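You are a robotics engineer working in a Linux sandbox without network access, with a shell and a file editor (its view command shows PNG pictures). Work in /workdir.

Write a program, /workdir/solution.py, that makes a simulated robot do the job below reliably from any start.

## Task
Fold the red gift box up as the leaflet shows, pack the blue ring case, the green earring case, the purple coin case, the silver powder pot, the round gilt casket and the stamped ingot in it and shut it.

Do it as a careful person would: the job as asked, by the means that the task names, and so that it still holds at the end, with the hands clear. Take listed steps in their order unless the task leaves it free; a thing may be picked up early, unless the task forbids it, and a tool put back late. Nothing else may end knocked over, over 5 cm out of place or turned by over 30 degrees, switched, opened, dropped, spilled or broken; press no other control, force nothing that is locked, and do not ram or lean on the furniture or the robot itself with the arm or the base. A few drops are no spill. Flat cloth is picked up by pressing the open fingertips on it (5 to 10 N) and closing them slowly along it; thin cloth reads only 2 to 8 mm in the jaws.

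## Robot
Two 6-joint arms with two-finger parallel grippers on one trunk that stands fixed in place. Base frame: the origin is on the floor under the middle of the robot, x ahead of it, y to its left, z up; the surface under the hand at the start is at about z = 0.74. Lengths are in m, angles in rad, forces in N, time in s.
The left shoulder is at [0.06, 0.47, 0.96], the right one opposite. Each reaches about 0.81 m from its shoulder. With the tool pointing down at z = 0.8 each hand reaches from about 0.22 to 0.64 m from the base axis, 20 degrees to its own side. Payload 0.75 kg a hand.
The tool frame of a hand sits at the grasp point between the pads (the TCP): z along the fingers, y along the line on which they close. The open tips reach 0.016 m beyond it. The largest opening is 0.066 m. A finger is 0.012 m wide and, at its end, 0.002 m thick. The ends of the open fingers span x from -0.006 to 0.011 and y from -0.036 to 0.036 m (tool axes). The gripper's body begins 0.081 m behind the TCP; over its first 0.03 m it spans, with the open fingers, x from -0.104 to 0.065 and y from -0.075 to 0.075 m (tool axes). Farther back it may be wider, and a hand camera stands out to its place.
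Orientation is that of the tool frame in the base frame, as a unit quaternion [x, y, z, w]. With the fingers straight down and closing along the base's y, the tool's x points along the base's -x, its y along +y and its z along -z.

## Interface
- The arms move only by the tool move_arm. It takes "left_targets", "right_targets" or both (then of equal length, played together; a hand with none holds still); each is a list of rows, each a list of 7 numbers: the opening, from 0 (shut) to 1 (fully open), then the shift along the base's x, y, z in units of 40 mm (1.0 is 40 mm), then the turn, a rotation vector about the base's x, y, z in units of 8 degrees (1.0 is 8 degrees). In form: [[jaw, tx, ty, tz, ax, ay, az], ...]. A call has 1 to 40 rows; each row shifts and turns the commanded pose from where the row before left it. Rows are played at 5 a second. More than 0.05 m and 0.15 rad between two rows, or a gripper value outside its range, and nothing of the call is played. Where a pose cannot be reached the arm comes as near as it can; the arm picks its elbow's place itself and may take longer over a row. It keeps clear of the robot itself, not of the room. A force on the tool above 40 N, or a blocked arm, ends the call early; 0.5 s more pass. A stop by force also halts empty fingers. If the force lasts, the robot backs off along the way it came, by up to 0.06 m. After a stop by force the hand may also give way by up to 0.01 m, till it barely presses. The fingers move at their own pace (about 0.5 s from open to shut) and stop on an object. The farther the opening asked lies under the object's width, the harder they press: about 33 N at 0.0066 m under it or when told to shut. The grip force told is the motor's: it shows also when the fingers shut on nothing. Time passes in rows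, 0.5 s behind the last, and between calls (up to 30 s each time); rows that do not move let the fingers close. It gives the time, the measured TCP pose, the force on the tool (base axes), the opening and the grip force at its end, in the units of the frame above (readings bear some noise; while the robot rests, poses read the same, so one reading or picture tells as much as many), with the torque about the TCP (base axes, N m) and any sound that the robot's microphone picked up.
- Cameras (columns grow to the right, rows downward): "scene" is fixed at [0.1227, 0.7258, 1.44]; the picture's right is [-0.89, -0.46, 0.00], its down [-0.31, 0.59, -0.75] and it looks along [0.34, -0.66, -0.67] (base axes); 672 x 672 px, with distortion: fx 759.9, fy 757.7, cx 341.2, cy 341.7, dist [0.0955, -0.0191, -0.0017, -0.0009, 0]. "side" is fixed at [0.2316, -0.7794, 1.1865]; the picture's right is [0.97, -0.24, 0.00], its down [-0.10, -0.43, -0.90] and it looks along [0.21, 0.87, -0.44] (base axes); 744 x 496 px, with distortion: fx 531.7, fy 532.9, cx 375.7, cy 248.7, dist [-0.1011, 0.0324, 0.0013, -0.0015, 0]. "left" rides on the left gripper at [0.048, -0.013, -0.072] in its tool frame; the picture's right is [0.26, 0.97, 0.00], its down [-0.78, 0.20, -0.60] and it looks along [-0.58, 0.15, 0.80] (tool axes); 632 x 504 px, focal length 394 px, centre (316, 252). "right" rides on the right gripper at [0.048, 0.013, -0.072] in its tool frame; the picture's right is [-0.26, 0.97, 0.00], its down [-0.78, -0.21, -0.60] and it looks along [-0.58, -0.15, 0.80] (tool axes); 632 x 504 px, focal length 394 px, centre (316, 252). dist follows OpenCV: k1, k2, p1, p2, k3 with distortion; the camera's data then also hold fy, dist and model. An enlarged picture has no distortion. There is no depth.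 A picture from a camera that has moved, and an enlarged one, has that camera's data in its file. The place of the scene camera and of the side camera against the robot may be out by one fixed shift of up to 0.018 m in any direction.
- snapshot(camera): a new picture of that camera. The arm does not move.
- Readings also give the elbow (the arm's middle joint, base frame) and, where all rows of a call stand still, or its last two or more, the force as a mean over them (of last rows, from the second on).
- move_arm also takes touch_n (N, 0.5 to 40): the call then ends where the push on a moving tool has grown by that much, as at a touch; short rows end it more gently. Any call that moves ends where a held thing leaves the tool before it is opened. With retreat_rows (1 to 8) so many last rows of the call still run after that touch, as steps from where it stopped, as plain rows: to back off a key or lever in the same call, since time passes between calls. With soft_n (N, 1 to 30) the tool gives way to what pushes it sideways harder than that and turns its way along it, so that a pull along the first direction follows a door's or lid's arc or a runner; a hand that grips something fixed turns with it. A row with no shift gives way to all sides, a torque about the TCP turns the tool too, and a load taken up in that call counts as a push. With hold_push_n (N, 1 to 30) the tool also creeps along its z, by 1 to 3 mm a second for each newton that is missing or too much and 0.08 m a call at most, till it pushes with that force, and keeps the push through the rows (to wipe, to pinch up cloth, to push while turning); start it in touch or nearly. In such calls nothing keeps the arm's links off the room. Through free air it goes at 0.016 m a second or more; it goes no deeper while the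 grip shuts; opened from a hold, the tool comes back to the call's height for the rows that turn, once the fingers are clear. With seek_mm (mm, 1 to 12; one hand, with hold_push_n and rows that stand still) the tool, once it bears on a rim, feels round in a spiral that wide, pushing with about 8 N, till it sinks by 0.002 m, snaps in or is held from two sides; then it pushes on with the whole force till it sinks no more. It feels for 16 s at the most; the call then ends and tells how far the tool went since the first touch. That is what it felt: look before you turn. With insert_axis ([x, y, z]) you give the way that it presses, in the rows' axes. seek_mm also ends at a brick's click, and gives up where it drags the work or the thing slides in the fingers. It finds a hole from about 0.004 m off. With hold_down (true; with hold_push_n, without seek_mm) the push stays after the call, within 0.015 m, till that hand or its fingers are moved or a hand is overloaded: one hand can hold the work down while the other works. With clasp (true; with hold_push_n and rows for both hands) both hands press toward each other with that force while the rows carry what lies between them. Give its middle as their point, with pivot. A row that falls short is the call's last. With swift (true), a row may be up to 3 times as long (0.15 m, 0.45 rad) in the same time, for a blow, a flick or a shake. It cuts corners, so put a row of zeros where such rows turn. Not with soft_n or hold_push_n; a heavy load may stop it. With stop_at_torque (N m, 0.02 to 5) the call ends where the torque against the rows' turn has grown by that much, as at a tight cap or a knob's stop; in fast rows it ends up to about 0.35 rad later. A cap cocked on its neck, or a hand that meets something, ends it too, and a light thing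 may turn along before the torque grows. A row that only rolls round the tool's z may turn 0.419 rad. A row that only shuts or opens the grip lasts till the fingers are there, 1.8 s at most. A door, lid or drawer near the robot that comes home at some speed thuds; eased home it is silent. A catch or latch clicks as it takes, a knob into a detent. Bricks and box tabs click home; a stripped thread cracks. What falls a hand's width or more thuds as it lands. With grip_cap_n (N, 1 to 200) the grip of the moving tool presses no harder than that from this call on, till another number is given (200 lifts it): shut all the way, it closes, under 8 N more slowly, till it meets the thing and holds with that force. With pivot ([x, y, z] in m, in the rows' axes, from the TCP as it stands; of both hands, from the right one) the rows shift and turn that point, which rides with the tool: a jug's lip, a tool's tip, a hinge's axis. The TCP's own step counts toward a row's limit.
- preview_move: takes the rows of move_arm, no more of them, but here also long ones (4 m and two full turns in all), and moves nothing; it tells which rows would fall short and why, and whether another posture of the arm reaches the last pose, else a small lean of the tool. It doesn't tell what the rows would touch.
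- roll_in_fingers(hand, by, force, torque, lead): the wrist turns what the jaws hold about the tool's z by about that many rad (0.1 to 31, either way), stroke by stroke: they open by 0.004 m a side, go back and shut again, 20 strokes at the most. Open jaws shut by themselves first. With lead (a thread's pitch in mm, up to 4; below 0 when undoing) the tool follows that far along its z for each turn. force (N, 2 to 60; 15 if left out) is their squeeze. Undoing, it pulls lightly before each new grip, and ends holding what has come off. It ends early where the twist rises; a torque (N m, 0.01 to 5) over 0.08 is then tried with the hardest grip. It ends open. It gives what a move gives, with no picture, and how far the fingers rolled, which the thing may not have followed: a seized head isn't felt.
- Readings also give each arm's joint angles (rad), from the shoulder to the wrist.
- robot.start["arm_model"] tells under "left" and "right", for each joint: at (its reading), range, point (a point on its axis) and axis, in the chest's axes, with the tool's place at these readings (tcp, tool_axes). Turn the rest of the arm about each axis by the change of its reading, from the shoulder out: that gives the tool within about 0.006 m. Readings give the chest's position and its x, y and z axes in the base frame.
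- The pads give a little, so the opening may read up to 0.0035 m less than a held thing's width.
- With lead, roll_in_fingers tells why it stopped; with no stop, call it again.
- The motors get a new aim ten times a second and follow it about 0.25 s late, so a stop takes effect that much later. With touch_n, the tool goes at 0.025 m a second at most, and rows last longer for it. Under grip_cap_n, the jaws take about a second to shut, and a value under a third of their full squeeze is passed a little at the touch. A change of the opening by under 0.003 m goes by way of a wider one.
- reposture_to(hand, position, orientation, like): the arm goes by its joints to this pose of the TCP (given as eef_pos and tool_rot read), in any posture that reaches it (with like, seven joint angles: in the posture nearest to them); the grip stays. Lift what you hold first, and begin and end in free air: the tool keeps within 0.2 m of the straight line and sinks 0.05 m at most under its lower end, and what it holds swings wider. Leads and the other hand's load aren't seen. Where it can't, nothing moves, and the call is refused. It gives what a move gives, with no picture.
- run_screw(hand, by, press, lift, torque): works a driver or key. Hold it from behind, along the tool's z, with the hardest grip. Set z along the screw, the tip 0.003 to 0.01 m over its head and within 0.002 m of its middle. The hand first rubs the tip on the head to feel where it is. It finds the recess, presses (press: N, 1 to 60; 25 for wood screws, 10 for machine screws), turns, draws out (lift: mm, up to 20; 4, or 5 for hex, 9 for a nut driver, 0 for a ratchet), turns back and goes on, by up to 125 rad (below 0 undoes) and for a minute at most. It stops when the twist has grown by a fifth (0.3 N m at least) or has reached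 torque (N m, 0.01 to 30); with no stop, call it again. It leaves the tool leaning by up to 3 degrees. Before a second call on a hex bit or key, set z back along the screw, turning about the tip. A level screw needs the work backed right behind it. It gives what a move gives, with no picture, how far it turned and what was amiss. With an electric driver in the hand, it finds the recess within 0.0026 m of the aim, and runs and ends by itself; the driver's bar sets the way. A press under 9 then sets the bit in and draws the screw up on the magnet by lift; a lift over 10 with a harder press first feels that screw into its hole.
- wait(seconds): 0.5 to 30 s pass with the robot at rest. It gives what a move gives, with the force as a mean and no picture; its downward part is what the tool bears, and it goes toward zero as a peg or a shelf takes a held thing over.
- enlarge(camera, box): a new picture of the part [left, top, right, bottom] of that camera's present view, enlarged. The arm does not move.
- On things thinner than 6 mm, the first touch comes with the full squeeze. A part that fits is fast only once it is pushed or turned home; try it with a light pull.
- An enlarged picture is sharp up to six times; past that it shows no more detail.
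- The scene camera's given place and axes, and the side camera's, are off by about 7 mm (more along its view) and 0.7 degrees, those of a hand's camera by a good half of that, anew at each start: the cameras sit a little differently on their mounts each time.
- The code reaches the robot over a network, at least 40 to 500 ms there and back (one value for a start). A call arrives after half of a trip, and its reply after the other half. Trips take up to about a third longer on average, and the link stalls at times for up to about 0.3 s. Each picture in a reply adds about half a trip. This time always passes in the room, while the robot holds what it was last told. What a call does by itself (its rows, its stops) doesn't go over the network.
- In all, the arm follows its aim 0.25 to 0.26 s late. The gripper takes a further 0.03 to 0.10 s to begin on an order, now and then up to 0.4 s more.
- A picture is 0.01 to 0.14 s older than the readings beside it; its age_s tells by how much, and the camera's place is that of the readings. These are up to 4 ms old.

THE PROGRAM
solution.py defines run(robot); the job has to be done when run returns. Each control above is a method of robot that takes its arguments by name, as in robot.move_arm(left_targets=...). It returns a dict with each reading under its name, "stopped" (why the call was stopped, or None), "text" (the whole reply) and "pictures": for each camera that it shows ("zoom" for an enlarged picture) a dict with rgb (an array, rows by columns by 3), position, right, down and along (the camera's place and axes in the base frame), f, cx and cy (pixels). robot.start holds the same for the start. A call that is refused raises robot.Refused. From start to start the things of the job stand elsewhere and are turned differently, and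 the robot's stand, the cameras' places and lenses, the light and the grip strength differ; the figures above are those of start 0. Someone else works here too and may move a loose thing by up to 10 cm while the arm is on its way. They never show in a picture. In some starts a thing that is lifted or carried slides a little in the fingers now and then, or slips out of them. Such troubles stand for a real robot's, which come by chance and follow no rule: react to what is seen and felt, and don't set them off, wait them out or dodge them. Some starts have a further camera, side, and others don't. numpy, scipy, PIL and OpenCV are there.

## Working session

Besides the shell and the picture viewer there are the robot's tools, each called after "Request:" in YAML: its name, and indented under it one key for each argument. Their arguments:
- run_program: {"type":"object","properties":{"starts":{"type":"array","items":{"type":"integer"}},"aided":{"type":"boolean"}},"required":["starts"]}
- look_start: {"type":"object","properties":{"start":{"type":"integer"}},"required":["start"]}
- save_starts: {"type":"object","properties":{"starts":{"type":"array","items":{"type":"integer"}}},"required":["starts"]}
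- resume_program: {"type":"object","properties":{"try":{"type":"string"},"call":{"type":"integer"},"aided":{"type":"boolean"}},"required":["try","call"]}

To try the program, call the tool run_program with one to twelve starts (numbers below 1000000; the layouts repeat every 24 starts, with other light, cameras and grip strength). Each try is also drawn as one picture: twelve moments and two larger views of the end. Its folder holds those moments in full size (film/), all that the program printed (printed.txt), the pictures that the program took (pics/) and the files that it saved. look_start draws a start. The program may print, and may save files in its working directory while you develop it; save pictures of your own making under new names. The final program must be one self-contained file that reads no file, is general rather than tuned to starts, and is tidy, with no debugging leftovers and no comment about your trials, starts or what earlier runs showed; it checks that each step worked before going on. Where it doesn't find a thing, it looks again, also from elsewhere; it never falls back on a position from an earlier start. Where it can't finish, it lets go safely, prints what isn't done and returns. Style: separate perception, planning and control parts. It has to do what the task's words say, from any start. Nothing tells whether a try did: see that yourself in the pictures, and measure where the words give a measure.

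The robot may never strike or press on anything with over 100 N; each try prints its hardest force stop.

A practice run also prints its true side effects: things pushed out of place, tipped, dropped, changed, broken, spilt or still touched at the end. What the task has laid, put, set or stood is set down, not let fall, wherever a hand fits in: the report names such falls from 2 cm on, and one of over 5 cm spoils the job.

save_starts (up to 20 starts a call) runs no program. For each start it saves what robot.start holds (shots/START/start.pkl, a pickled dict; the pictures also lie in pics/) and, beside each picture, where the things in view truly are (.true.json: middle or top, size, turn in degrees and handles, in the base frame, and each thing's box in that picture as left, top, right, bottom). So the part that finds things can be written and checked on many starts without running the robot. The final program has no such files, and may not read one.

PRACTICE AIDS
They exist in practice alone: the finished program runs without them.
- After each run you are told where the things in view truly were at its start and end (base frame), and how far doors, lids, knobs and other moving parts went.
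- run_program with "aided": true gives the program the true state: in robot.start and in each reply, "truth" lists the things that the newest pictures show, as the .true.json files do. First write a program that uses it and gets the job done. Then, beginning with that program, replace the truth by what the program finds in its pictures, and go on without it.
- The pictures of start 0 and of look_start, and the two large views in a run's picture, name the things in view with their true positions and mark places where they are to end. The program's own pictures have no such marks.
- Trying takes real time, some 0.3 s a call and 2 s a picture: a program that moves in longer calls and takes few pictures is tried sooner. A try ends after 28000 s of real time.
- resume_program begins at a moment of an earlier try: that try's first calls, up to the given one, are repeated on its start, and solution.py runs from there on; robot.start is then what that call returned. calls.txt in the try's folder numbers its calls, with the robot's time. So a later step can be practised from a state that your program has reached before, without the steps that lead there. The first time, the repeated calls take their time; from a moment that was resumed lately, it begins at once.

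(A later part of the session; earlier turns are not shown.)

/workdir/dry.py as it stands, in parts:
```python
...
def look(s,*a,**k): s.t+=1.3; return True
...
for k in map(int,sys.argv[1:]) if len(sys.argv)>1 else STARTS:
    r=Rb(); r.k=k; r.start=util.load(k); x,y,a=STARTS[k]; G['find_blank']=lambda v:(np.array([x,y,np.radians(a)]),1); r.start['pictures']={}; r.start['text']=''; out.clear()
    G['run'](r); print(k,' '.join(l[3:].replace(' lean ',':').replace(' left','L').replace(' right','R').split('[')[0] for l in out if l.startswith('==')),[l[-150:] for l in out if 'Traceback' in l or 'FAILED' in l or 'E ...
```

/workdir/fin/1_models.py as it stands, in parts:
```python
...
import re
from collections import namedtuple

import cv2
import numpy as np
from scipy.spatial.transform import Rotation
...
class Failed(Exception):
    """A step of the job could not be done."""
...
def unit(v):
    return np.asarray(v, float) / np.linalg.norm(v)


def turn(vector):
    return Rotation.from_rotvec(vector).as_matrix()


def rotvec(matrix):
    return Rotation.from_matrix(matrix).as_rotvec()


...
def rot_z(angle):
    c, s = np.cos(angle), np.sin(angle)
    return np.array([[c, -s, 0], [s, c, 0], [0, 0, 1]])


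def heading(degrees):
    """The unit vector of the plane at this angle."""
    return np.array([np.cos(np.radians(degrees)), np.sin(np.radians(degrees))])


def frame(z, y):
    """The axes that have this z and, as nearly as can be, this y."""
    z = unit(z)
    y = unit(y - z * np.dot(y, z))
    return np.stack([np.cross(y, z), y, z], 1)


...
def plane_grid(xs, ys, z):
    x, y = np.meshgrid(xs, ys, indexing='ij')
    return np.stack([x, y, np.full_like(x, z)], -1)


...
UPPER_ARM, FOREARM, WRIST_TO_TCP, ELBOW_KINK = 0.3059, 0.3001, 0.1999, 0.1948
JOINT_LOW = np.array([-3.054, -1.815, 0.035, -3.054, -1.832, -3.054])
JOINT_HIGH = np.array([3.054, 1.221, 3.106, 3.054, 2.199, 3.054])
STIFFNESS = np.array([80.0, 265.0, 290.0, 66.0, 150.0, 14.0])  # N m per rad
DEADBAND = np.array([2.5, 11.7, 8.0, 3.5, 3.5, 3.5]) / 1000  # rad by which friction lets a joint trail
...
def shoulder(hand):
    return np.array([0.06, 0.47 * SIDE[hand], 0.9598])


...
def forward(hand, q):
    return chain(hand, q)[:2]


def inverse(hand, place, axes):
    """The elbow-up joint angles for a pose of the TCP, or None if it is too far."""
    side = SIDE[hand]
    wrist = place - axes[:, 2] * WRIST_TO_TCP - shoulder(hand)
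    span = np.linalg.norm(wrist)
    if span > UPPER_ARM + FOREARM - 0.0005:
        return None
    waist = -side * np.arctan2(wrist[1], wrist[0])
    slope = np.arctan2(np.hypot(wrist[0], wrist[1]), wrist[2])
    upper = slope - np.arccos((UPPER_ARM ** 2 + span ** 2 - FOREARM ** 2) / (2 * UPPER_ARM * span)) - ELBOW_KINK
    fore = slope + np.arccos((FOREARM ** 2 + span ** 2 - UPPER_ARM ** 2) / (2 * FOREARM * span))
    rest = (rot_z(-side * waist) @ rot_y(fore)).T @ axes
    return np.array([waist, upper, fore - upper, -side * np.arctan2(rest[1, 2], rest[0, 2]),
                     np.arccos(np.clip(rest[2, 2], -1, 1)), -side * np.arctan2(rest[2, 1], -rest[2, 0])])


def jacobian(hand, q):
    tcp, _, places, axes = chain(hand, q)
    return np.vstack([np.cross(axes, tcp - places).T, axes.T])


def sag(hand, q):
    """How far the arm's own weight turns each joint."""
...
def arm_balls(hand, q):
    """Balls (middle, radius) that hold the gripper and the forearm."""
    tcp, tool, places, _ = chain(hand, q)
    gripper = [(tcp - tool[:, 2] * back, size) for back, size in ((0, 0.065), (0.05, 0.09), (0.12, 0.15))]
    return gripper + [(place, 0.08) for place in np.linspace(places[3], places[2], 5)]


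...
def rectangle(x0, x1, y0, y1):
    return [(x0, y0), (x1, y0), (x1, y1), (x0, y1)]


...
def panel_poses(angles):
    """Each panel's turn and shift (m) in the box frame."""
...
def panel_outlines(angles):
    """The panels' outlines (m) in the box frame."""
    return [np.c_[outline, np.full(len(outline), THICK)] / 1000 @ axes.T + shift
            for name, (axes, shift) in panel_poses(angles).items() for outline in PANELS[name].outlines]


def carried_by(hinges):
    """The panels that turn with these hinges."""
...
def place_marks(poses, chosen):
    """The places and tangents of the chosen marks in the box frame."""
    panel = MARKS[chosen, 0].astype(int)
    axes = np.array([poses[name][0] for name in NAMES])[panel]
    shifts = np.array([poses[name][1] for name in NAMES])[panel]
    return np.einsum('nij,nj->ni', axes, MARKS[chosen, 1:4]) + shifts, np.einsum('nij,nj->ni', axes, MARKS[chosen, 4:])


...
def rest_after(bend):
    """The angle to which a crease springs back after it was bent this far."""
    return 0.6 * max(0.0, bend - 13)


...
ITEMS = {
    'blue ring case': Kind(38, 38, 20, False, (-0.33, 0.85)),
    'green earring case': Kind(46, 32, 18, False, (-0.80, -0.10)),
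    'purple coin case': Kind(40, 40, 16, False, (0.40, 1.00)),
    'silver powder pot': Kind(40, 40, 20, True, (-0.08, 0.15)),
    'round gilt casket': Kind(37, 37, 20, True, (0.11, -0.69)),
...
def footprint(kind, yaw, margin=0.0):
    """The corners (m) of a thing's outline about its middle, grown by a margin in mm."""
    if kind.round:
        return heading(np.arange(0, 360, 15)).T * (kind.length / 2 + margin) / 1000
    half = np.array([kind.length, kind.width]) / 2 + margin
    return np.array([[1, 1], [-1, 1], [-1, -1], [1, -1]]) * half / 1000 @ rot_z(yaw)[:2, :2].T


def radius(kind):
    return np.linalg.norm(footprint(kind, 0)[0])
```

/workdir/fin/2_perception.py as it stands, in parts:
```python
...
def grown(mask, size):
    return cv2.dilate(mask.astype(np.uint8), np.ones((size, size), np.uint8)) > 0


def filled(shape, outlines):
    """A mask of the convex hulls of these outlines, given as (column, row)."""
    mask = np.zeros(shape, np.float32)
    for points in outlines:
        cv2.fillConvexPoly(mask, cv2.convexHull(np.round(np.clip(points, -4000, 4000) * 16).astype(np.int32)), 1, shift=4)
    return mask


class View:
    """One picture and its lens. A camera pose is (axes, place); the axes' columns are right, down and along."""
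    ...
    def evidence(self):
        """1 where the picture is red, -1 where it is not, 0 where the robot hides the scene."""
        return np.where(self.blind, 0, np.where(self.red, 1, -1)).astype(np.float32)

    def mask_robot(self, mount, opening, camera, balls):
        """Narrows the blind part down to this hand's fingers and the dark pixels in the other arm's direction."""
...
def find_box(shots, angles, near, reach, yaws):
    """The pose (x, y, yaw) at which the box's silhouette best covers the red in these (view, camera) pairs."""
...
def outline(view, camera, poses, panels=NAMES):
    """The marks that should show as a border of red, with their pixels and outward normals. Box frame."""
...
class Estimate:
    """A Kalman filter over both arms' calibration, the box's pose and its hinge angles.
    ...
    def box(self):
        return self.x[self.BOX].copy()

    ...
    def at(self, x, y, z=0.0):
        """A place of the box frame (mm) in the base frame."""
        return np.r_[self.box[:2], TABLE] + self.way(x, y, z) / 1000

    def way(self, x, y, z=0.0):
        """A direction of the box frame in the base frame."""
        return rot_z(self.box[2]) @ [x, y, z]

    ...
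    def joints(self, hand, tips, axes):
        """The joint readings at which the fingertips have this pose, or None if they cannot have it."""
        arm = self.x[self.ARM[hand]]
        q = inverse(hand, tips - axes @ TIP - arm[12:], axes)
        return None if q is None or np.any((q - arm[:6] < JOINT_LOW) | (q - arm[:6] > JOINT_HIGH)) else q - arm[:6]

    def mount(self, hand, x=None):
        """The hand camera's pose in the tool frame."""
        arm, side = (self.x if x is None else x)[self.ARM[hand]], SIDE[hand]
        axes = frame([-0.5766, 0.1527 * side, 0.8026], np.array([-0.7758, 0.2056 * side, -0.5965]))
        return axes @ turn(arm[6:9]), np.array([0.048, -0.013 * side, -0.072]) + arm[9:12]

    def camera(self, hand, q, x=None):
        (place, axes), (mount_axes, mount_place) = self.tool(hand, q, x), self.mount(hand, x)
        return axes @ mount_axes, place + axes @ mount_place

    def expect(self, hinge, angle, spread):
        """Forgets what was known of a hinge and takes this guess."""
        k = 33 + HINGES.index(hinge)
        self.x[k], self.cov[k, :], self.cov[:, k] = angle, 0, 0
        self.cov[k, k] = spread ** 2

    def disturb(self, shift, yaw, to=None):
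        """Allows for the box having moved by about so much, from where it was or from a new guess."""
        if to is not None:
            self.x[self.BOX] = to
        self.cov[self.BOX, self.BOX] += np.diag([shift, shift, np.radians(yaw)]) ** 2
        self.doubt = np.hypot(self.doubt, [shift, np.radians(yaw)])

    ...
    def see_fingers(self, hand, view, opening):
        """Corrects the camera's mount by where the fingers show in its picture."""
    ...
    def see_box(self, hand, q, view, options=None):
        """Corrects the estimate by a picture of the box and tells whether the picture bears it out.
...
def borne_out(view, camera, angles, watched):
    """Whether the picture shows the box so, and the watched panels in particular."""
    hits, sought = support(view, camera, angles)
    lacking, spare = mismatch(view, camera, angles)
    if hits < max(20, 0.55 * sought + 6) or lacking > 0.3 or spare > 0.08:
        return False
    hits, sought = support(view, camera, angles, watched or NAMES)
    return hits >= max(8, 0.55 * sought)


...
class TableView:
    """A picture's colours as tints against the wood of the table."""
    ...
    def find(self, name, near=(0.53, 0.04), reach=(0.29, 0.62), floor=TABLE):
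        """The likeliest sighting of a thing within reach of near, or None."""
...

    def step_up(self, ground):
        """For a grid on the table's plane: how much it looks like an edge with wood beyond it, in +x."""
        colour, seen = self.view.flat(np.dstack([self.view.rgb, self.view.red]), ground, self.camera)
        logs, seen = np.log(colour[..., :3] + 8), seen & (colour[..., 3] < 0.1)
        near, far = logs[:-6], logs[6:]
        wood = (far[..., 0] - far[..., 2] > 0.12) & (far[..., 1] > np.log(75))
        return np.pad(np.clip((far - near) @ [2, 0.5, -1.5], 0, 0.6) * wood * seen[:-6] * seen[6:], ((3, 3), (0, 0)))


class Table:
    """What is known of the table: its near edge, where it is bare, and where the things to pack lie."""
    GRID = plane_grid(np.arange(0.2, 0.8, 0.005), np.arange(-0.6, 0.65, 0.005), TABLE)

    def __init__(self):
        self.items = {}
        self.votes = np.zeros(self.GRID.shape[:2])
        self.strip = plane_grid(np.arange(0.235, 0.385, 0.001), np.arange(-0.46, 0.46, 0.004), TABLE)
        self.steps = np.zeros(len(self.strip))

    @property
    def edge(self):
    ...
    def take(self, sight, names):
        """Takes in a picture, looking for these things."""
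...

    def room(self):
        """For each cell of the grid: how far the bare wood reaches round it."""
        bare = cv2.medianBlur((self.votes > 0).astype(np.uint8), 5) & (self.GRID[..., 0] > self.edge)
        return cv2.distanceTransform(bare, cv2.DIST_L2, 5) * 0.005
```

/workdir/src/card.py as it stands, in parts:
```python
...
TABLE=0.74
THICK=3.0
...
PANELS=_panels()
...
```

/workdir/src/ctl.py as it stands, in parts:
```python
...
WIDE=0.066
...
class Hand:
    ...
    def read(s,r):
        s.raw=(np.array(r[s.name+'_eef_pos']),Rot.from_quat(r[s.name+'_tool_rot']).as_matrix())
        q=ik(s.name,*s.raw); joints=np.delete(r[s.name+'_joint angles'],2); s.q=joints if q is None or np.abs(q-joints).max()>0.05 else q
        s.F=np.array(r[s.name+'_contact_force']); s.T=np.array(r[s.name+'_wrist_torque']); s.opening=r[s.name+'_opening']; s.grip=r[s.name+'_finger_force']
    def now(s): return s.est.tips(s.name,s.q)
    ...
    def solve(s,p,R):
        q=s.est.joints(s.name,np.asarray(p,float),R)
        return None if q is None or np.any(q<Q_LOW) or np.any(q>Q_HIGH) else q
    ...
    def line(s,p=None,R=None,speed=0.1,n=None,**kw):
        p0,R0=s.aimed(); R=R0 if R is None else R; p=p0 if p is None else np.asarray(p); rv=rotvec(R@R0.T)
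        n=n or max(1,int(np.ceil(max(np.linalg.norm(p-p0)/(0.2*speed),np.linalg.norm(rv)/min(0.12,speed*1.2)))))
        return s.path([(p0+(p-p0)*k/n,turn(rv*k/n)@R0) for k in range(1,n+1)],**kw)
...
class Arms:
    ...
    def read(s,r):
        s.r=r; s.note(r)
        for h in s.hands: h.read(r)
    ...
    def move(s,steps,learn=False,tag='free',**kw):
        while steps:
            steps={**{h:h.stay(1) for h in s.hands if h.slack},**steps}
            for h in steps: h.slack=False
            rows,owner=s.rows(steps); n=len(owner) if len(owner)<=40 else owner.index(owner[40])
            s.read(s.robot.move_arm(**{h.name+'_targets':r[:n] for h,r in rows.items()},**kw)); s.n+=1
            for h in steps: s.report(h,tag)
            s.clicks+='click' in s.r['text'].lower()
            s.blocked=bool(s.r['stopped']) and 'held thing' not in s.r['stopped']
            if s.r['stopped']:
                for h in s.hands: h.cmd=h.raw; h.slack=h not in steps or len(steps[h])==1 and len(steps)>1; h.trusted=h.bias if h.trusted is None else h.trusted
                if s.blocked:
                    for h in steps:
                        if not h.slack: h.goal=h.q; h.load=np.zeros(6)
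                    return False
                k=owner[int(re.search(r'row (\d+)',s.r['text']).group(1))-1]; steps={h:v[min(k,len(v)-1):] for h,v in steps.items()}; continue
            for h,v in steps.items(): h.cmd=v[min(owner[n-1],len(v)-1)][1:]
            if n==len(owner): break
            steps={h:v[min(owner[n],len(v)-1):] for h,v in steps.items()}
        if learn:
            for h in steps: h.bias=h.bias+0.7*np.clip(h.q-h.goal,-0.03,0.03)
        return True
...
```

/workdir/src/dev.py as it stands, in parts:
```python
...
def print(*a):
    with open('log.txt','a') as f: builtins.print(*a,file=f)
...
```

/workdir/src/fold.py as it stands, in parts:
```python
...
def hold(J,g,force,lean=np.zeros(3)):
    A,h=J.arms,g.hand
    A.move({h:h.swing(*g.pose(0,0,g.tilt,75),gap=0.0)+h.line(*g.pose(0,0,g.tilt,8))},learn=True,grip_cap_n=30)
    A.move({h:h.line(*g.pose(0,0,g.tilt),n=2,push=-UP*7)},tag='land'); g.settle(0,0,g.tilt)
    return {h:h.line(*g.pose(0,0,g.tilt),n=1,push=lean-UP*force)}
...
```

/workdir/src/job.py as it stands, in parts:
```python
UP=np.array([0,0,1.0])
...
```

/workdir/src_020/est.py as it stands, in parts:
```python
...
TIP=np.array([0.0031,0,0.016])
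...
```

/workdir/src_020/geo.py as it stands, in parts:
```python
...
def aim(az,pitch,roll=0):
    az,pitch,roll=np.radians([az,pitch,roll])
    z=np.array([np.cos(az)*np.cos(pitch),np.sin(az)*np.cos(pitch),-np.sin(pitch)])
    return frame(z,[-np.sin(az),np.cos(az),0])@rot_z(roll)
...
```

View /workdir/tmp/m.png

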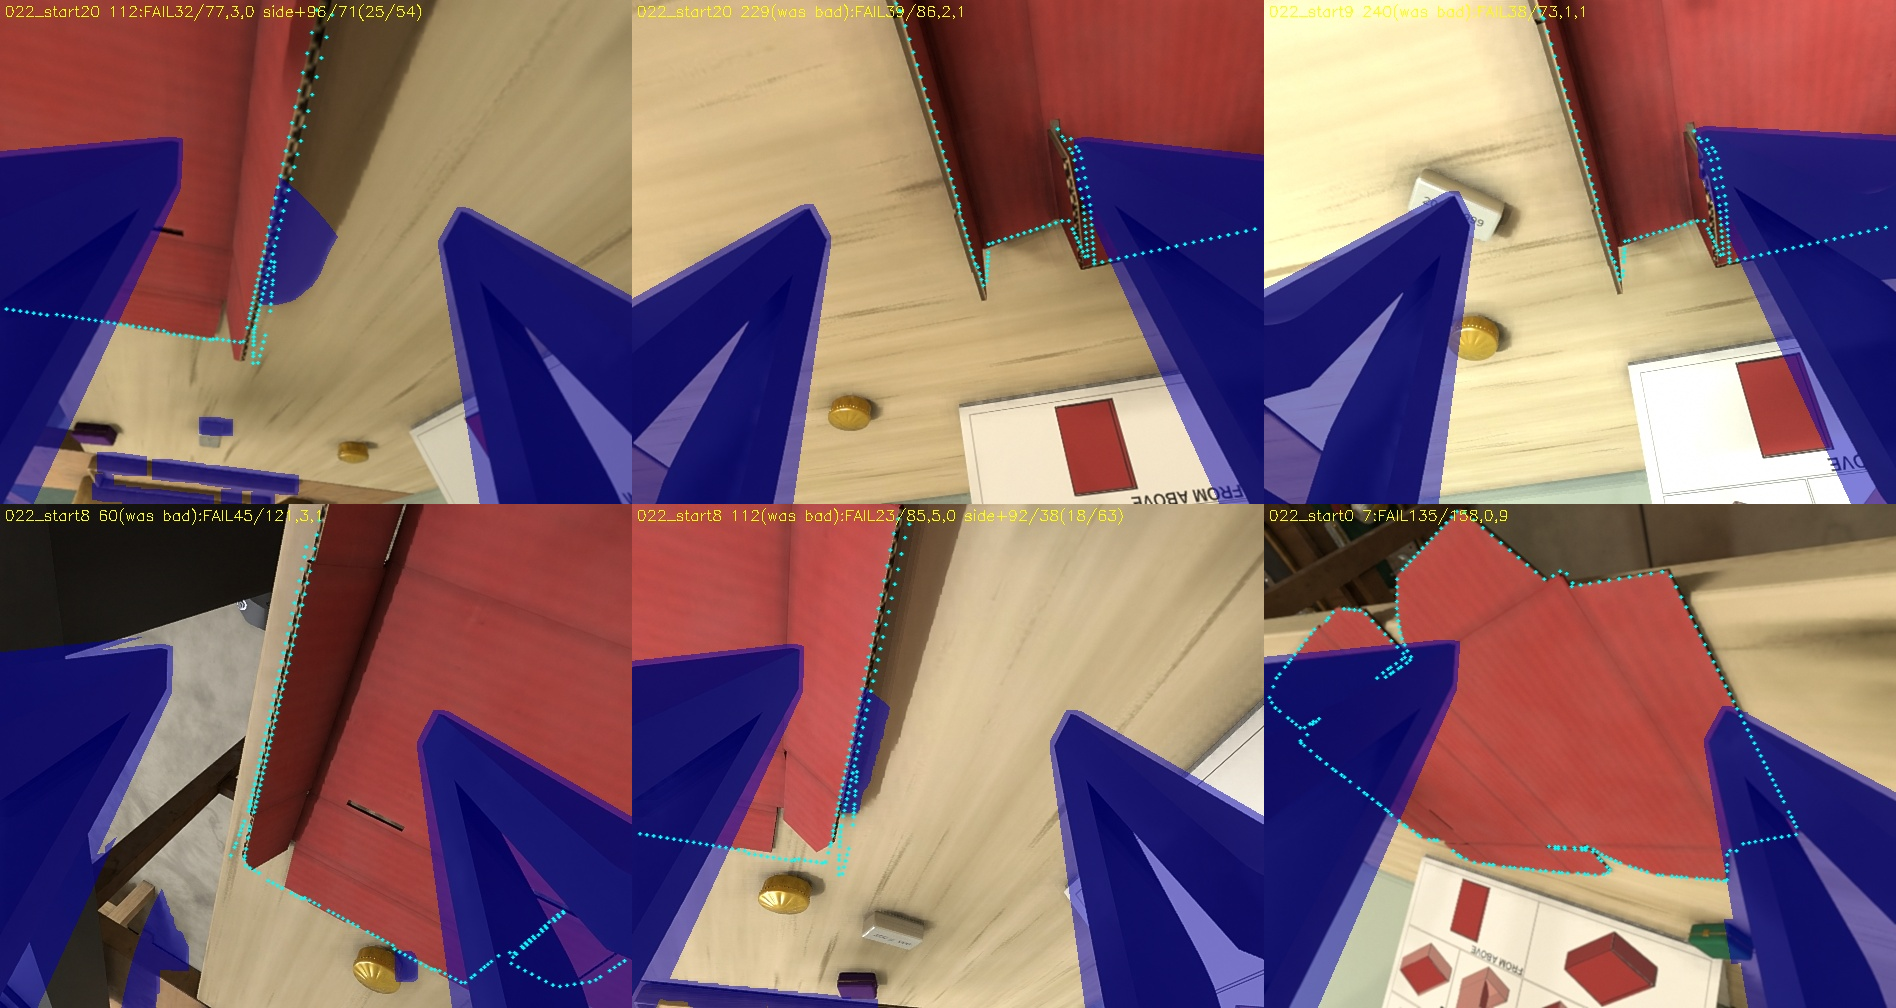

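```bash
cd /workdir && python3 - <<'E'
s=open('fin/2_perception.py').read()
s=s.replace("spare > 0.08","spare > 0.14")
s=s.replace('''        """Allows for the box having moved by about so much, from where it was or from a new guess."""
        if to is not None:
            self.x[self.BOX] = to
''','''        """Allows for the box having moved by about so much, from where it was or from a new guess."""
        if to is not None:
            self.x[self.BOX] = to
        self.cov[self.FOLDS, self.FOLDS] += np.diag(np.where(np.abs(self.x[self.FOLDS]) > 3, 0.5, 0.15) * yaw) ** 2
''')
s=s.replace('''    def room(self):
        """For each cell of the grid: how far the bare wood reaches round it."""
        bare = cv2.medianBlur((self.votes > 0).astype(np.uint8), 5) & (self.GRID[..., 0] > self.edge)
        return cv2.distanceTransform(bare, cv2.DIST_L2, 5) * 0.005
''','''    def cells(self, points):
        """The grid's (row, column) under these points."""
        cells = np.round((points[:, :2] - self.GRID[0, 0, :2]) / self.CELL).astype(int)
        return tuple(np.clip(cells, 0, np.array(self.votes.shape) - 1).T)

    def room(self):
        """For each cell of the grid: how far the bare wood reaches round it."""
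        bare = cv2.medianBlur((self.votes > 0).astype(np.uint8), 5) & (self.GRID[..., 0] > self.edge)
        return cv2.distanceTransform(bare, cv2.DIST_L2, 5) * self.CELL

    def clutter(self):
        """The cells at the back of the table where something wide stands, which may be tall."""
        return grown(~grown(self.room() > 0, 13), 15) & (self.GRID[..., 0] > 0.6)
''')
s=s.replace('''    GRID = plane_grid(np.arange(0.2, 0.8, 0.005), np.arange(-0.6, 0.65, 0.005), TABLE)
''','''    CELL = 0.005
    GRID = plane_grid(np.arange(0.2, 0.85, CELL), np.arange(-0.6, 0.65, CELL), TABLE)
''')
s=s.replace('''    def step_up(self, ground):''','''    def cover(self, name, at, floor):
        """The share of a thing's place that shows something other than red card."""
        kind = ITEMS[name]
        offsets = np.linspace(-1, 1, 9) * kind.width / 3000
        grid = plane_grid(at[0] + offsets, at[1] + offsets, floor + kind.height / 1000)
        values, seen = self.view.flat(self.view.evidence(), grid, self.camera)
        return np.sum(seen & (values < 0)) / max(1, np.sum(seen & (values != 0)))

    def step_up(self, ground):''')
open('fin/2_perception.py','w').write(s)
E
cat > fin/3_planning.py <<'E'


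# ======================================================================================================================
# Planning. A pose is (place of the fingertips, tool axes) in the base frame.
# ======================================================================================================================

def outward(hand, place):
    """The level direction from a hand's shoulder to a place."""
    return unit((place - shoulder(hand)) * [1, 1, 0])


def reaches(est, hand, poses):
    """Whether a hand reaches all these poses with some reach to spare."""
    for tips, axes in poses:
        q = est.joints(hand, tips, axes)
        if q is None or q[1] > 1.16 or est.joints(hand, tips + 0.014 * outward(hand, tips), axes) is None:
            return False
    return True


def pulled_in(est, hand, tips, axes):
    """The pose, drawn toward the shoulder as far as it takes to reach it."""
    for back in np.arange(0, 0.2, 0.005):
        if reaches(est, hand, [(tips - back * outward(hand, tips), axes)]):
            return tips - back * outward(hand, tips), axes
    return tips, axes


def card_height(est):
    return max(outline[:, 2].max() for outline in panel_outlines(est.angles))


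# ---- Places to rest and to look from

BOX_VIEWS = ((45, 75, 0, 0.27), (75, 62, 45, 0.24), (20, 62, -60, 0.24), (45, 88, 60, 0.22))
TABLE_VIEWS = ((0.30, 0.30, -25, 100, 0), (0.42, 0.42, 0, 95, 50), (0.44, 0.22, -30, 92, -55),
               (0.27, 0.40, 0, 105, 0), (0.42, 0.33, -10, 100, 0), (0.42, 0.16, -30, 100, -30),
               (0.33, 0.20, -35, 105, 80), (0.35, 0.48, 5, 100, -70), (0.42, 0.50, 5, 100, 0))


def home_pose(hand):
    return np.array([0.33, 0.36 * SIDE[hand], 0.95]), aim(-20 * SIDE[hand], 80)


def box_view(est, hand, point, azimuth, pitch, roll, distance):
    """The pose from which a hand's camera sees a point from this distance."""
    axes = aim(-azimuth * SIDE[hand], pitch, -roll * SIDE[hand])
    mount_axes, mount_place = est.mount(hand)
    return pulled_in(est, hand, point - axes @ (mount_axes[:, 2] * distance + mount_place - TIP), axes)


def table_view(hand, x, y, azimuth, pitch, roll):
    return np.array([x, y * SIDE[hand], 0.97]), aim(azimuth * SIDE[hand], pitch, roll * SIDE[hand])


# ---- Where the box is to stand for each piece of work

Station = namedtuple('Station', 'pose slack')


def plan_stations(edge):
    """Near flaps are worked with their edge beyond the table's, the rest where the arms reach them upright."""
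    stations = {
        'side-': (edge + 0.118, 0.06, 0.012, 0.03, 4),
        'side+': (0.405, 0.06, 0.012, 0.02, 5),
        'back ears': (0.395, 0.05, 0.012, 0.015, 3.5),
        'front': (0.405, -0.06, 0.012, 0.015, 3.5),
        'wing-': (edge + 0.113, 0.0, 0.008, 0.02, 1.7),
        'lid': (0.41, 0.0, 0.012, 0.02, 3.5),
    }
    return {name: Station(np.array([x, y, 0.0]), np.array([dx, dy, np.radians(yaw)]))
            for name, (x, y, dx, dy, yaw) in stations.items()}


def stands_at(est, station, leeway=1.0):
    return np.all(np.abs(est.box - station.pose) <= station.slack * leeway)


def moved_with(pose, start, end):
    """Where a pose goes when the box goes from one (x, y, yaw) to another."""
    turned = rot_z(end[2] - start[2])
    return np.r_[end[:2], 0] + turned @ (pose[0] - np.r_[start[:2], 0]), turned @ pose[1]


# ---- Grips on the card

Line = namedtuple('Line', 'at out width along')
CREASES = {
    'side+': Line((96.6, 0), (1, 0), 46.4, 40), 'side-': Line((-96.6, 0), (-1, 0), 46.4, 40),
    'wing+': Line((92, 194), (1, 0), 38.5, 8), 'wing-': Line((-92, 194), (-1, 0), 38.5, 8),
    'flap': Line((0, 244), (0, 1), 38.5, 20), 'inner': Line((0, -119.5), (0, -1), 49.5, 10),
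    'front': Line((0, -69), (0, -1), 47, 0),
}


class Grip:
    """Tool poses astride a line on the card, for a tool that leans along that line toward its shoulder.

    The inner fingertip is their pivot. A tilt above 0 brings the outer finger up over the line.
    """

    def __init__(self, est, hand, line, lean):
        self.est, self.hand, self.line, self.lean = est, hand, line, lean
        self.out = est.way(*line.out)
        self.axis = np.cross(self.out, UP)
        middle = est.at(*line.at, THICK)
        self.homeward = self.axis * np.sign(self.axis @ (shoulder(hand) - middle))
        self.origin = middle + self.homeward * line.along / 1000
        upright, aside = heading(lean)
        along, x = -UP * upright - self.homeward * aside, self.homeward * upright - UP * aside
        self.axes = np.stack([x, np.cross(along, x), along], 1)

    def anew(self):
        """The same grip where the box is now known to be."""
        return Grip(self.est, self.hand, self.line, self.lean)

    def pivot(self, inset):
        return self.origin - self.out * inset / 1000

    def pose(self, inset, gap, tilt, lift=0.0):
        """The inner fingertip stands inset mm inside the line and lift mm over the card."""
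        tilted = turn(self.axis * np.radians(tilt))
        middle = tilted @ (self.out * gap / 2 - self.axes[:, 0] * 5 * np.sign(self.lean))
        heel = 1.8 * max(0.0, np.sin(np.radians(tilt)))
        return self.pivot(inset) + (middle + UP * (lift + heel)) / 1000, tilted @ self.axes

    def key(self, y, z, gap, tilt):
        """For a line along X: the inner fingertip is at Y and at this height over the table."""
        return self.pose((self.line.at[1] - y) * self.line.out[1], gap, tilt, z - THICK)

    def astride(self, angle, depth):
        """The fingertips are so far down a flap that stands at this angle."""
        run, rise = heading(angle) * (self.line.width - depth)
        return self.pose(-run, 0, angle - 90, rise - THICK / 2)

    def lookout(self):
        tips, axes = self.pose(55, WIDE, 0, 105)
        return tips + self.homeward * 0.04, axes

    def settle(self, tips, inset, gap, tilt):
        """Takes the place where the fingertips have come to stand as that of this pose."""
        self.origin = self.origin + np.clip(tips - self.pose(inset, gap, tilt)[0], -0.004, 0.004)


def choose_grip(est, name, poses, hands=tuple(SIDE), least=0):
    """The most upright grip on a crease with which a hand reaches all of poses(grip)."""
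    for lean in range(least, 40, 2):
        for hand in hands:
            grip = Grip(est, hand, CREASES[name], lean)
            if reaches(est, hand, poses(grip)):
                return grip
    raise Failed(f'no hand reaches the {name}')


def choose_hold(est, hand, at, least, height=0.0):
    """A grip and a tilt for shut fingertips that hold the card down, leaning out of the other hand's way."""
    for tilt, lean in sorted(((t, l) for t in range(least, 50, 4) for l in range(0, 30, 4)), key=np.linalg.norm):
        grip = Grip(est, hand, Line(at, (0, SIDE[hand]), 0, 0), lean)
        grip.origin = grip.origin + UP * height / 1000
        if reaches(est, hand, [grip.pose(0, 0, -tilt, lift) for lift in (0, 60)]):
            return grip, -tilt
    raise Failed(f'the {hand} hand cannot hold the card down')


def crease_poses(grip):
    return [grip.pose(10, 62, -4), grip.pose(10, 62, 0, 55), grip.pose(14, 38, 50), grip.pose(44, 30, 42),
            grip.pose(44, WIDE, 0, 55)]


def flap_reach(width, angle):
    """How far beyond its crease (mm) a flap's edge stands."""
    return heading(angle) @ [width, THICK / 2]


def prised(width, rest, inset, level, tilt):
    """For a flap pinched between its edge and the card inside its crease, at the tilt level, and then tilted:
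    its angle, the inner fingertip's inset and the gap."""
    rise = np.degrees(np.arctan2(width * np.sin(np.radians(rest)) - THICK / 2, inset + flap_reach(width, rest))) - level
    inside, chord = inset * np.interp(tilt, [15, 45], [1, 0.4]), np.radians(rise + tilt)
    angle = chord + np.arcsin(inside / width * np.sin(chord))
    span = inside * np.cos(chord) + width * np.cos(angle - chord)
    return np.degrees(angle), inside, span * np.cos(np.radians(rise)) - 1


def wrap_gap(width, inset, angle, tilt):
    """The gap at which the outer finger touches a flap at this angle."""
    (run, rise), (upright, aside), along = heading(angle), heading(tilt), np.linspace(0, width, 60)
    x = inset + along * run + THICK / 2 * rise
    z = along * rise - THICK / 2 * (1 + run) - 1.8 * aside
    across, up = x * upright + z * aside, z * upright - x * aside
    return across[up >= min(0, up.max())].max()


def ear_pose(est, name, angle, flip, lean, back=0.0):
    """The fingers pinch an ear from above; lean is in the ear's plane and back (mm) is along the fingers."""
    sign, end = (1 if name[-1] == '+' else -1), (1 if name.startswith('back') else -1)
    axes, shift = panel_poses({PANELS[name].parent: 87, name: angle})[name]
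    tool = rot_z(est.box[2]) @ axes @ rot_z(np.radians(lean)) @ frame([-sign, 0, 0], flip * UP)
    place = axes @ [sign * 122.6, 104 if end > 0 else -108, THICK / 2] + shift * 1000
    return est.at(*place) - tool[:, 2] * back / 1000, tool


def choose_ear_turn(est, hand, name, start, end):
    """Gives pose(angle, back) for turning an ear between these angles within the wrist's range."""
    leans = range(-24, 25, 6)
    ways = [(flip, first, last) for flip in (1, -1) for first in leans for last in leans]
    for flip, first, last in sorted(ways, key=lambda w: abs(w[1] - w[2]) + 0.4 * (abs(w[1]) + abs(w[2]))):
        def pose(angle, back=0.0):
            return ear_pose(est, name, angle, flip, np.interp(angle, [70, 157], [first, last]), back)

        poses = [pose(angle) for angle in np.linspace(start, end, 7)]
        if reaches(est, hand, poses + [pose(start, 70), pose(90, 70)]):
            postures = np.array([est.joints(hand, *p) for p in poses])
            if np.abs(np.diff(postures, axis=0)).max() < 1 and np.abs(postures[:, 5]).max() < 2.98:
                return pose
    raise Failed(f'the {name} is out of reach')


def choose_drag(est, hand, spot, end):
    """The first and last pose of a fingertip that drags the blank by this spot (mm) to a new pose."""
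    start = est.at(*spot, THICK)
    finish = moved_with((start, np.eye(3)), est.box, end)[0]
    x, y, _ = outward(hand, (start + finish) / 2)
    for pitch in range(80, 50, -3):
        axes = aim(np.degrees(np.arctan2(y, x)), pitch)
        if reaches(est, hand, [(place + UP * z, axes) for place in (start, finish) for z in (0, 0.08)]):
            return start, finish, axes
    raise Failed('the blank is out of reach')


# ---- Paths across the box, as keys (Y, height, gap, tilt) for the inner fingertip

def between(keys, stride):
    """Keys filled in so that none is more than about stride mm from the one before."""
    keys, path = np.array(keys, float), []
    for a, b in zip(keys, keys[1:]):
        y, z, gap, tilt = np.abs(b - a)
        path += list(np.linspace(a, b, int(max(np.hypot(y, z), gap / 1.5, tilt * 1.2) / stride) + 2)[1:])
    return path


def by_outer_finger(y, z, gap, tilt, outside=-1):
    """The key at which the outer fingertip is at this Y and height."""
    run, rise = heading(tilt) * gap
    return y - outside * run, z - rise, gap, tilt


def on_inner_wall(top, inner, down, tilt, spare=0.0):
    """The inner fingertip is so far down the inner wall while the outer finger backs the front wall."""
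    strip, wall = heading(top)[::-1], heading(top + inner)[::-1]
    y, z = np.array([-69, 48.5]) + 7 * strip + down * wall + THICK / 2 * np.array([-wall[1], wall[0]])
    return y, z, (y + 70.5) / np.cos(np.radians(tilt)) + spare, tilt


def on_lid(back, lid, along, gap, tilt):
    """The lower fingertip is on the lid's outside, so far from its hinge."""
    wall, cover = heading(back), heading(back + lid)
    y, z = np.array([69, THICK / 2]) + 47 * wall + along * cover + THICK / 2 * np.array([cover[1], -cover[0]])
    return by_outer_finger(y, z, gap, tilt, 1)


PLOUGH = [by_outer_finger(y, z, 30, -42) for y, z in (
    (-182, 34), (-180, 6), (-154, 6), (-149, 26), (-139, 47), (-120, 69), (-96, 82), (-70, 87), (-64, 87))]
PLOUGH_BACK = [PLOUGH[-1]] + [by_outer_finger(y, z, 30, -42) for y, z in ((-100, 85), (-135, 80), (-178, 78))]
TIGHT_ENTRY = [(-156, 98, 30, -42), (-140, 44, 0, -42), (-122, 42, 0, -42), (-104, 49, 0, -42), (-86, 60, 20, -42),
               on_inner_wall(0, 20, 10, -40, 25)]
TIGHT_ROLL = [TIGHT_ENTRY[-1], on_inner_wall(40, 22, 11, -36, 12), on_inner_wall(75, 25, 12, -24, 4),
              on_inner_wall(95, 40, 13, -10), on_inner_wall(92, 58, 17, -4)]
LOOSE_ENTRY = [by_outer_finger(y, z, WIDE, tilt) for y, z, tilt in (
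    (-150, 75, -50), (-130, 24, -52), (-104, 22, -54), (-92, 31, -54), (-80, 38, -54), (-71, 41, -52))]
LOOSE_ROLL = [LOOSE_ENTRY[-1], on_inner_wall(55, 15, 30, -48), on_inner_wall(70, 30, 24, -36),
              on_inner_wall(85, 42, 21, -20), on_inner_wall(90, 60, 21, -6)]
ROLL_END = [on_inner_wall(86, 72, 27, -1), on_inner_wall(82, 80, 36, 0)]
LID_ENTRY = [by_outer_finger(y, z, WIDE, -52, 1) for y, z in ((275, 90), (262, 7), (225, 7))]
LID_UP = [LID_ENTRY[-1], on_lid(14, 2, 98, WIDE, -52), on_lid(28, 9, 94, WIDE, -52), on_lid(44, 19, 92, WIDE, -52),
          on_lid(62, 30, 93, 60, -52), on_lid(77, 42, 97, 50, -50), on_lid(88, 54, 102, 46, -48)]
LID_DOWN = [LID_UP[-1], on_lid(90, 63, 104, 36, -46), on_lid(90, 72, 105, 14, -43), on_lid(90, 80, 106, 0, -40)]
LID_HOME = [LID_DOWN[-1], on_lid(90, 86, 108, 0, -38), on_lid(90, 90.5, 110, 0, -36)]


def lid_lift_pose(grip, flap, angle, top, back=0.0):
    """The fingers pinch the flap while lid and back wall rise as one to this angle, of top at the most."""
    tilt = flap - 90 + angle * (top - 12) / top
    y, z = np.array([69, THICK / 2]) + 175 * heading(angle) + (20 + back) * heading(tilt + 90)
    return grip.key(y, z, 0, tilt)


# ---- Moving the things

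SLOTS = {'blue ring case': (50, 26), 'green earring case': (0, 33), 'purple coin case': (50, -23),
         'silver powder pot': (-50, 26), 'round gilt casket': (-50, -23), 'stamped ingot': (0, -20)}
GRIP_HEIGHT, HOVER = 0.006, 0.052


class Hold(namedtuple('Hold', 'place closing lean gap')):
    """How the fingers stand round a thing on its floor: they close along this heading and lean about it."""

    def pose(self, lift=0.0):
        along = np.r_[heading(self.closing), 0]
        return self.place + UP * (GRIP_HEIGHT + lift), frame(turn(along * np.radians(self.lean)) @ -UP, along)


Transfer = namedtuple('Transfer', 'hand pick put')


def in_box_frame(est, points):
    return (np.asarray(points)[..., :2] - est.box[:2]) @ rot_z(est.box[2])[:2, :2] * 1000


def floor_under(est, at):
    """The height of what a thing lies on: the table, or card that lies flat on it."""
    point = tuple(in_box_frame(est, at) / 1000)
    flat = [outline for outline in panel_outlines(est.angles) if outline[:, 2].max() < 0.008]
    on_card = any(cv2.pointPolygonTest(outline[:, :2].astype(np.float32), point, False) > 0 for outline in flat)
    return TABLE + on_card * THICK / 1000


def obstacles(est, table, name):
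    """Points on the standing card and on the other things."""
    card = place_marks(panel_poses(est.angles), slice(None))[0]
    points = [card[card[:, 2] > 0.012] @ rot_z(est.box[2]).T + est.at(0, 0)]
    for other in table.items.values():
        if other.name != name:
            corners = other.at + footprint(ITEMS[other.name], other.yaw)
            rim = np.linspace(corners, np.roll(corners, 1, 0), 6).reshape(-1, 2)
            points.append(np.c_[rim, np.full(len(rim), TABLE + ITEMS[other.name].height / 1000)])
    return np.vstack(points)


def fouls(hold, points):
    """Whether any of the points lies in or between the fingers, or in the gripper's body."""
    tips, axes = hold.pose()
    x, y, back = ((points - tips) @ axes * [1000, 1000, -1000]).T
    fingers = (back > -2) & (np.abs(x) < 7 + 0.36 * back) & (np.abs(y) < hold.gap / 2 + 2 + 0.42 * back)
    return np.any(fingers | (back > 90) & (x > -112) & (x < 68) & (np.abs(y) < 80))


class Mover:
    """Plans how one thing is picked up and set down, clear of everything else."""

    def __init__(self, est, table, item, wrists):
        self.est, self.table, self.item, self.wrists = est, table, item, wrists
        self.kind = ITEMS[item.name]
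        self.points, self.clutter = obstacles(est, table, item.name), table.clutter()

    def cost(self, hand, hold, wrist):
        """How awkward a hold is for a hand whose wrist comes from this angle; infinite if it cannot be had."""
        poses = [hold.pose(lift) for lift in (0, 0.065)]
        if not reaches(self.est, hand, poses) or fouls(hold, self.points):
            return np.inf
        roll = self.est.joints(hand, *poses[0])[5]
        body = poses[0][0] + (np.linspace(BODY, BODY[[2, 3, 6, 7, 0, 1, 4, 5]], 5).reshape(-1, 3) - TIP) @ poses[0][1].T
        crowding = self.clutter[self.table.cells(body)].mean()
        return np.inf if abs(roll) > 2.9 else 2 * abs(roll) + 2 * abs(roll - wrist) + 150 * crowding + (WIDE - hold.gap) / 4

    def picks(self, hand, lean):
        kind, place = self.kind, np.r_[self.item.at, floor_under(self.est, self.item.at)]
        stride = 15 if kind.round else 90 if kind.length == kind.width else 180
        holds = [Hold(place, closing, lean, gap) for gap in (WIDE, kind.width + 12)
                 for closing in np.degrees(self.item.yaw) + np.arange(90, 450, stride)]
        return [(self.cost(hand, hold, self.wrists[hand]), hold) for hold in holds]

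    def plan(self, targets, closings, most_lean):
        """The cheapest transfer to the first of the targets that can be had, or None."""
        picks = {(hand, lean): min(self.picks(hand, lean), key=lambda option: option[0])
                 for hand in SIDE for lean in range(-most_lean, most_lean + 1, 4)}
        for target in targets:
            options = []
            for (hand, lean), (cost, pick) in picks.items():
                for closing in closings if np.isfinite(cost) else ():
                    put = Hold(target, closing, lean, self.kind.width + 8)
                    options.append((cost + abs(lean) + self.cost(hand, put, 0), Transfer(hand, pick, put)))
            cost, transfer = min(options, key=lambda option: option[0], default=(np.inf, None))
            if np.isfinite(cost):
                return transfer
        return None

    def into_box(self):
        closing = np.degrees(self.est.box[2])
        return self.plan([self.est.at(*SLOTS[self.item.name], THICK)], (closing, closing + 180), 16)

    def aside(self, margin):
        """To the nearest bare spot that is within easy reach and this far from the work (a map of distances)."""
        grid, size = self.table.GRID, radius(self.kind)
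        free = (margin > size + 0.03) & (self.table.room() > size + 0.02)
        for other in self.table.items.values():
            free &= np.linalg.norm(grid[..., :2] - other.at, axis=-1) > 0.08
        hand = 'left' if self.item.at[1] > self.est.box[1] else 'right'
        span = np.linalg.norm((grid - shoulder(hand))[..., :2], axis=-1)
        free &= (span > 0.28) & (span < 0.55) & ((grid[..., 1] - self.est.box[1]) * SIDE[hand] > 0)
        spots = grid[::2, ::2][free[::2, ::2]]
        spots = spots[np.argsort(np.linalg.norm(spots[:, :2] - self.item.at, axis=1))[:40]]
        return self.plan(spots, range(0, 360, 30), 44)


def work_margin(table, route):
    """For each cell of the table's grid: its distance from what card and fingers sweep along this route."""
    outlines = [outline[:, :2] for outline in panel_outlines({})]
    fingers = np.array(rectangle(-35, 35, -225, -160)) / 1000
    swept = [outline @ rot_z(pose[2])[:2, :2].T + pose[:2] for a, b in zip(route, route[1:])
             for pose in np.linspace(a, b, 8) for outline in outlines]
    swept += [fingers + pose[:2] for pose in route[1:]]
    mask = filled(table.votes.shape, [((outline - table.GRID[0, 0, :2]) / table.CELL)[:, ::-1] for outline in swept])
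    return cv2.distanceTransform((mask == 0).astype(np.uint8), cv2.DIST_L2, 5) * table.CELL
E
```

```text
(no output)
```

```bash
cd /workdir && cat > fin/4_control.py <<'E'


# ======================================================================================================================
# Control
# ======================================================================================================================

Step = namedtuple('Step', 'gap place axes')
NO_PUSH = np.zeros(3)


class Hand:
    """Turns fingertip poses into steps for one arm, allowing for sag, joint friction and the push that is asked for.

    The methods that give steps go on from where the steps before them have left the goal.
    """
    LOWEST = np.maximum(JOINT_LOW + 0.01, [-np.inf, -np.inf, ELBOW_KINK + 0.1, -np.inf, -np.inf, -np.inf])

    def __init__(self, name, est, reply):
        self.name, self.est = name, est
        self.read(reply)
        self.goal, self.command, self.gap = self.q, self.reading, WIDE
        self.sense = np.zeros(6)  # the way in which each joint last moved
        self.bias = np.zeros(6)  # the learnt miss of each joint
        self.strain = np.zeros(6)  # how far the work is felt to push each joint back
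        self.load = np.zeros(6)  # the wrench that is asked for, about the base's origin
        self.slack = False  # a stop has taken its push away
        self.bias_in_step = None  # the bias from before a stop put the command out of step

    def read(self, reply):
        place, quaternion, joints, torque, opening = (
            np.array(reply[f'{self.name}_{key}']) for key in ('eef_pos', 'tool_rot', 'joint angles', 'wrist_torque', 'opening'))
        self.reading = place, Rotation.from_quat(quaternion).as_matrix()
        finer, joints = inverse(self.name, *self.reading), np.delete(joints, 2)
        self.q = joints if finer is None or np.abs(finer - joints).max() > 0.05 else finer
        self.torque, self.opening = torque, float(opening) * 1000

    def pose(self):
        return self.est.tips(self.name, self.q)

    def aimed(self):
        return self.est.tips(self.name, self.goal)

    def posture(self, tips, axes):
        q = self.est.joints(self.name, tips, axes)
        if q is None:
            raise Failed(f'the {self.name} hand cannot reach {np.round(tips, 3)}')
        return q

    def play(self, postures, gap=None, push=None, at=None):
        """Steps through these postures. By the last one the hand is to push so (N), at the fingertips or at a point."""
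        gaps = np.broadcast_to(self.gap if gap is None else gap, len(postures))
        last = self.load
        if push is not None:
            last = np.r_[push, np.cross(self.est.tips(self.name, postures[-1])[0] if at is None else at, push)]
        steps = []
        for q, opening, load in zip(postures, gaps, np.linspace(self.load, last, len(postures) + 1)[1:]):
            self.sense = np.clip(self.sense + (q - self.goal) / 0.0005, -1, 1)
            self.goal = q
            wrench = np.r_[load[:3], load[3:] - np.cross(self.est.tool(self.name, q)[0], load[:3])]
            give = DEADBAND * self.sense - sag(self.name, q) + jacobian(self.name, q).T @ wrench / STIFFNESS
            told = np.clip(q + give + self.strain - self.bias, self.LOWEST, JOINT_HIGH - 0.006)
            steps.append(Step(float(opening), *forward(self.name, told)))
        self.gap, self.load = steps[-1].gap, last
        return steps

    def stay(self, rows, **how):
        return self.play([self.goal] * rows, **how)

    def path(self, poses, **how):
        return self.play([self.posture(*pose) for pose in poses], **how)

    def line(self, tips, axes=None, speed=0.1, rows=None, **how):
        start, turned = self.aimed()
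        swing = np.zeros(3) if axes is None else rotvec(axes @ turned.T)
        rows = rows or int(max(np.linalg.norm(tips - start) / (0.2 * speed), np.linalg.norm(swing) / 0.12)) + 1
        return self.path([(start + (tips - start) * u, turn(swing * u) @ turned) for u in np.arange(1, rows + 1) / rows], **how)

    def shift(self, offset, **how):
        return self.line(self.aimed()[0] + offset, **how)

    def glide(self, tips, axes, **how):
        """A straight way for the fingertips on which the tool turns as the joints would turn it."""
        (start, _), last = self.aimed(), self.posture(tips, axes)
        swing = np.abs(last - self.goal)
        rows = int(max(np.linalg.norm(tips - start) / 0.032, (swing[0] + swing[3] + swing[5]) / 0.2, swing.max() / 0.11)) + 1
        postures = []
        for place, q in zip(np.linspace(start, tips, rows + 1)[1:], np.linspace(self.goal, last, rows + 1)[1:]):
            straight = self.est.joints(self.name, place, self.est.tips(self.name, q)[1])
            postures.append(q if straight is None else straight)
        return self.play(postures, **how)

    def travel(self, tips, axes, gap=None):
        """Steps to a pose by way of a height at which the fingers clear the card."""
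        def raised(place, turned):
            height = TABLE + max(0.075, card_height(self.est) + 0.035)
            if place[2] >= height:
                return place, turned
            return pulled_in(self.est, self.name, np.r_[place[:2], height], turned)

        return self.line(*raised(*self.aimed())) + self.glide(*raised(tips, axes), gap=gap) + self.line(tips, axes)

    def feel(self, before, most):
        """Works out from the lag how hard the work pushes back (most N at the most), for the next steps to allow for."""
        lag, moved = self.goal - self.q + DEADBAND * self.sense + self.strain, self.q - before
        ran = np.abs(moved) > 0.002
        self.strain = np.where(ran, lag - DEADBAND * np.sign(moved), np.clip(self.strain, lag - DEADBAND, lag + DEADBAND))
        self.sense = np.where(ran, np.sign(moved), (lag - self.strain) / DEADBAND)
        force = np.linalg.solve(jacobian(self.name, self.q)[:3, :3].T, (STIFFNESS * self.strain)[:3])
        self.strain = np.r_[self.strain[:3] * most / max(most, np.linalg.norm(force)), np.clip(self.strain[3:], -0.05, 0.05)]
        self.goal = self.q

    def relax(self):
        """Goes on from where the arm is, with no allowance for a push back."""
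        self.goal, self.strain = self.q, np.zeros(6)


class Arms:
    """Plays steps on the robot and takes its pictures."""

    def __init__(self, robot, est):
        self.robot, self.est = robot, est
        self.hands = {name: Hand(name, est, robot.start) for name in SIDE}
        self.left, self.right = self.hands.values()
        self.clicks = 0

    def read(self, reply):
        self.clicks += 'click' in reply['text']
        for hand in self.hands.values():
            hand.read(reply)
        return reply

    def wait(self, seconds):
        self.read(self.robot.wait(seconds=seconds))

    @staticmethod
    def rows(steps):
        """The rows of move_arm for each hand, and for each row the number of the step that it leads to."""
        rows, owners, reached = {hand: [] for hand in steps}, [], {hand: hand.command for hand in steps}
        for k in range(max(map(len, steps.values()))):
            now = {hand: own[min(k, len(own) - 1)] for hand, own in steps.items()}
            moves = {hand: (step.place - reached[hand][0], rotvec(step.axes @ reached[hand][1].T)) for hand, step in now.items()}
            parts = int(max(max(np.linalg.norm(s) / 0.049, np.linalg.norm(t) / 0.148) for s, t in moves.values())) + 1
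            owners += [k] * parts
            for hand, (shift, swing) in moves.items():
                row = np.r_[np.clip(now[hand].gap / WIDE, 0, 1), shift / parts / 0.04, swing / parts / np.radians(8)]
                rows[hand] += [row.tolist()] * parts
                reached[hand] = now[hand][1:]
        return rows, owners

    def move(self, steps, learn=False, **options):
        """Plays each hand's steps, together, and tells whether they ran to their end.

        With learn, the end is in free air, so that what an arm then misses is its own error.
        """
        moving = list(steps)
        while True:
            steps = {**{hand: hand.stay(1) for hand in self.hands.values() if hand.slack}, **steps}
            rows, owners = self.rows(steps)
            count = len(owners) if len(owners) <= 40 else owners.index(owners[40])
            reply = self.read(self.robot.move_arm(**{f'{hand.name}_targets': own[:count] for hand, own in rows.items()}, **options))
            if reply['stopped']:
                for hand in self.hands.values():
                    hand.command, hand.slack = hand.reading, hand not in moving
                    hand.bias_in_step = hand.bias if hand.bias_in_step is None else hand.bias_in_step
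                row = re.search(r'row (\d+)', reply['text'])
                if 'held thing' not in reply['stopped'] or not row:
                    for hand in moving:
                        hand.relax()
                        hand.load = np.zeros(6)
                    return False
                going_on = owners[min(int(row.group(1)), count) - 1]
            else:
                for hand, own in steps.items():
                    hand.command, hand.slack = own[min(owners[count - 1], len(own) - 1)][1:], False
                if count == len(owners):
                    break
                going_on = owners[count]
            steps = {hand: own[min(going_on, len(own) - 1):] for hand, own in steps.items()}
        for hand in moving if learn else ():
            hand.bias = hand.bias + 0.7 * np.clip(hand.q - hand.goal, -0.03, 0.03)
        return True

    def go(self, steps, **options):
        """A move through free air, which nothing may stop."""
        if not self.move(steps, learn=True, **options):
            raise Failed('an arm has met something on its way')

    def follow(self, hand, poses, gaps, most, chunk=2, exact=False):
        """Leads the fingertips along poses in short calls, making up for their lag under a load of up to most N."""
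        gaps = np.broadcast_to(gaps, len(poses))
        for first in [*range(0, len(poses), chunk)] + [len(poses) - 1] * 3 * exact:
            before = hand.q
            if not self.move({hand: hand.path(poses[first:first + chunk], gap=gaps[first:first + chunk])}):
                return False
            hand.feel(before, most)
            if first + chunk >= len(poses) and np.linalg.norm(hand.pose()[0] - poses[-1][0]) < 0.0012:
                break
        return True

    def repose(self, hand, pose):
        """Sends an arm to a pose by its joints, which also puts its command in step again."""
        q, before = hand.posture(*pose), hand.q
        place, axes = forward(hand.name, q)
        reply = self.read(self.robot.reposture_to(hand=hand.name, position=place.tolist(), like=np.insert(q, 2, 0).tolist(),
                                                  orientation=Rotation.from_matrix(axes).as_quat().tolist()))
        if reply['stopped']:
            raise Failed(f'the {hand.name} arm has met something on its way')
        hand.goal, hand.command, hand.sense, hand.load, hand.slack = q, (place, axes), np.sign(q - before), np.zeros(6), False
        if hand.bias_in_step is not None:
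            hand.bias, hand.bias_in_step = hand.bias_in_step, None

    def park(self, *hands):
        away = [hand for hand in hands or self.hands.values() if np.linalg.norm(hand.aimed()[0] - home_pose(hand.name)[0]) > 0.03]
        if away:
            self.go({hand: hand.travel(*home_pose(hand.name), gap=WIDE) for hand in away})
        for hand in hands or self.hands.values():
            if hand.bias_in_step is not None:
                self.repose(hand, home_pose(hand.name))

    def picture(self, hand):
        est, other = self.est, self.left if hand is self.right else self.right
        view = View(self.robot.snapshot(camera=hand.name)['pictures'][hand.name])
        est.see_fingers(hand.name, view, hand.opening)
        if hand.name in est.fingers_seen:
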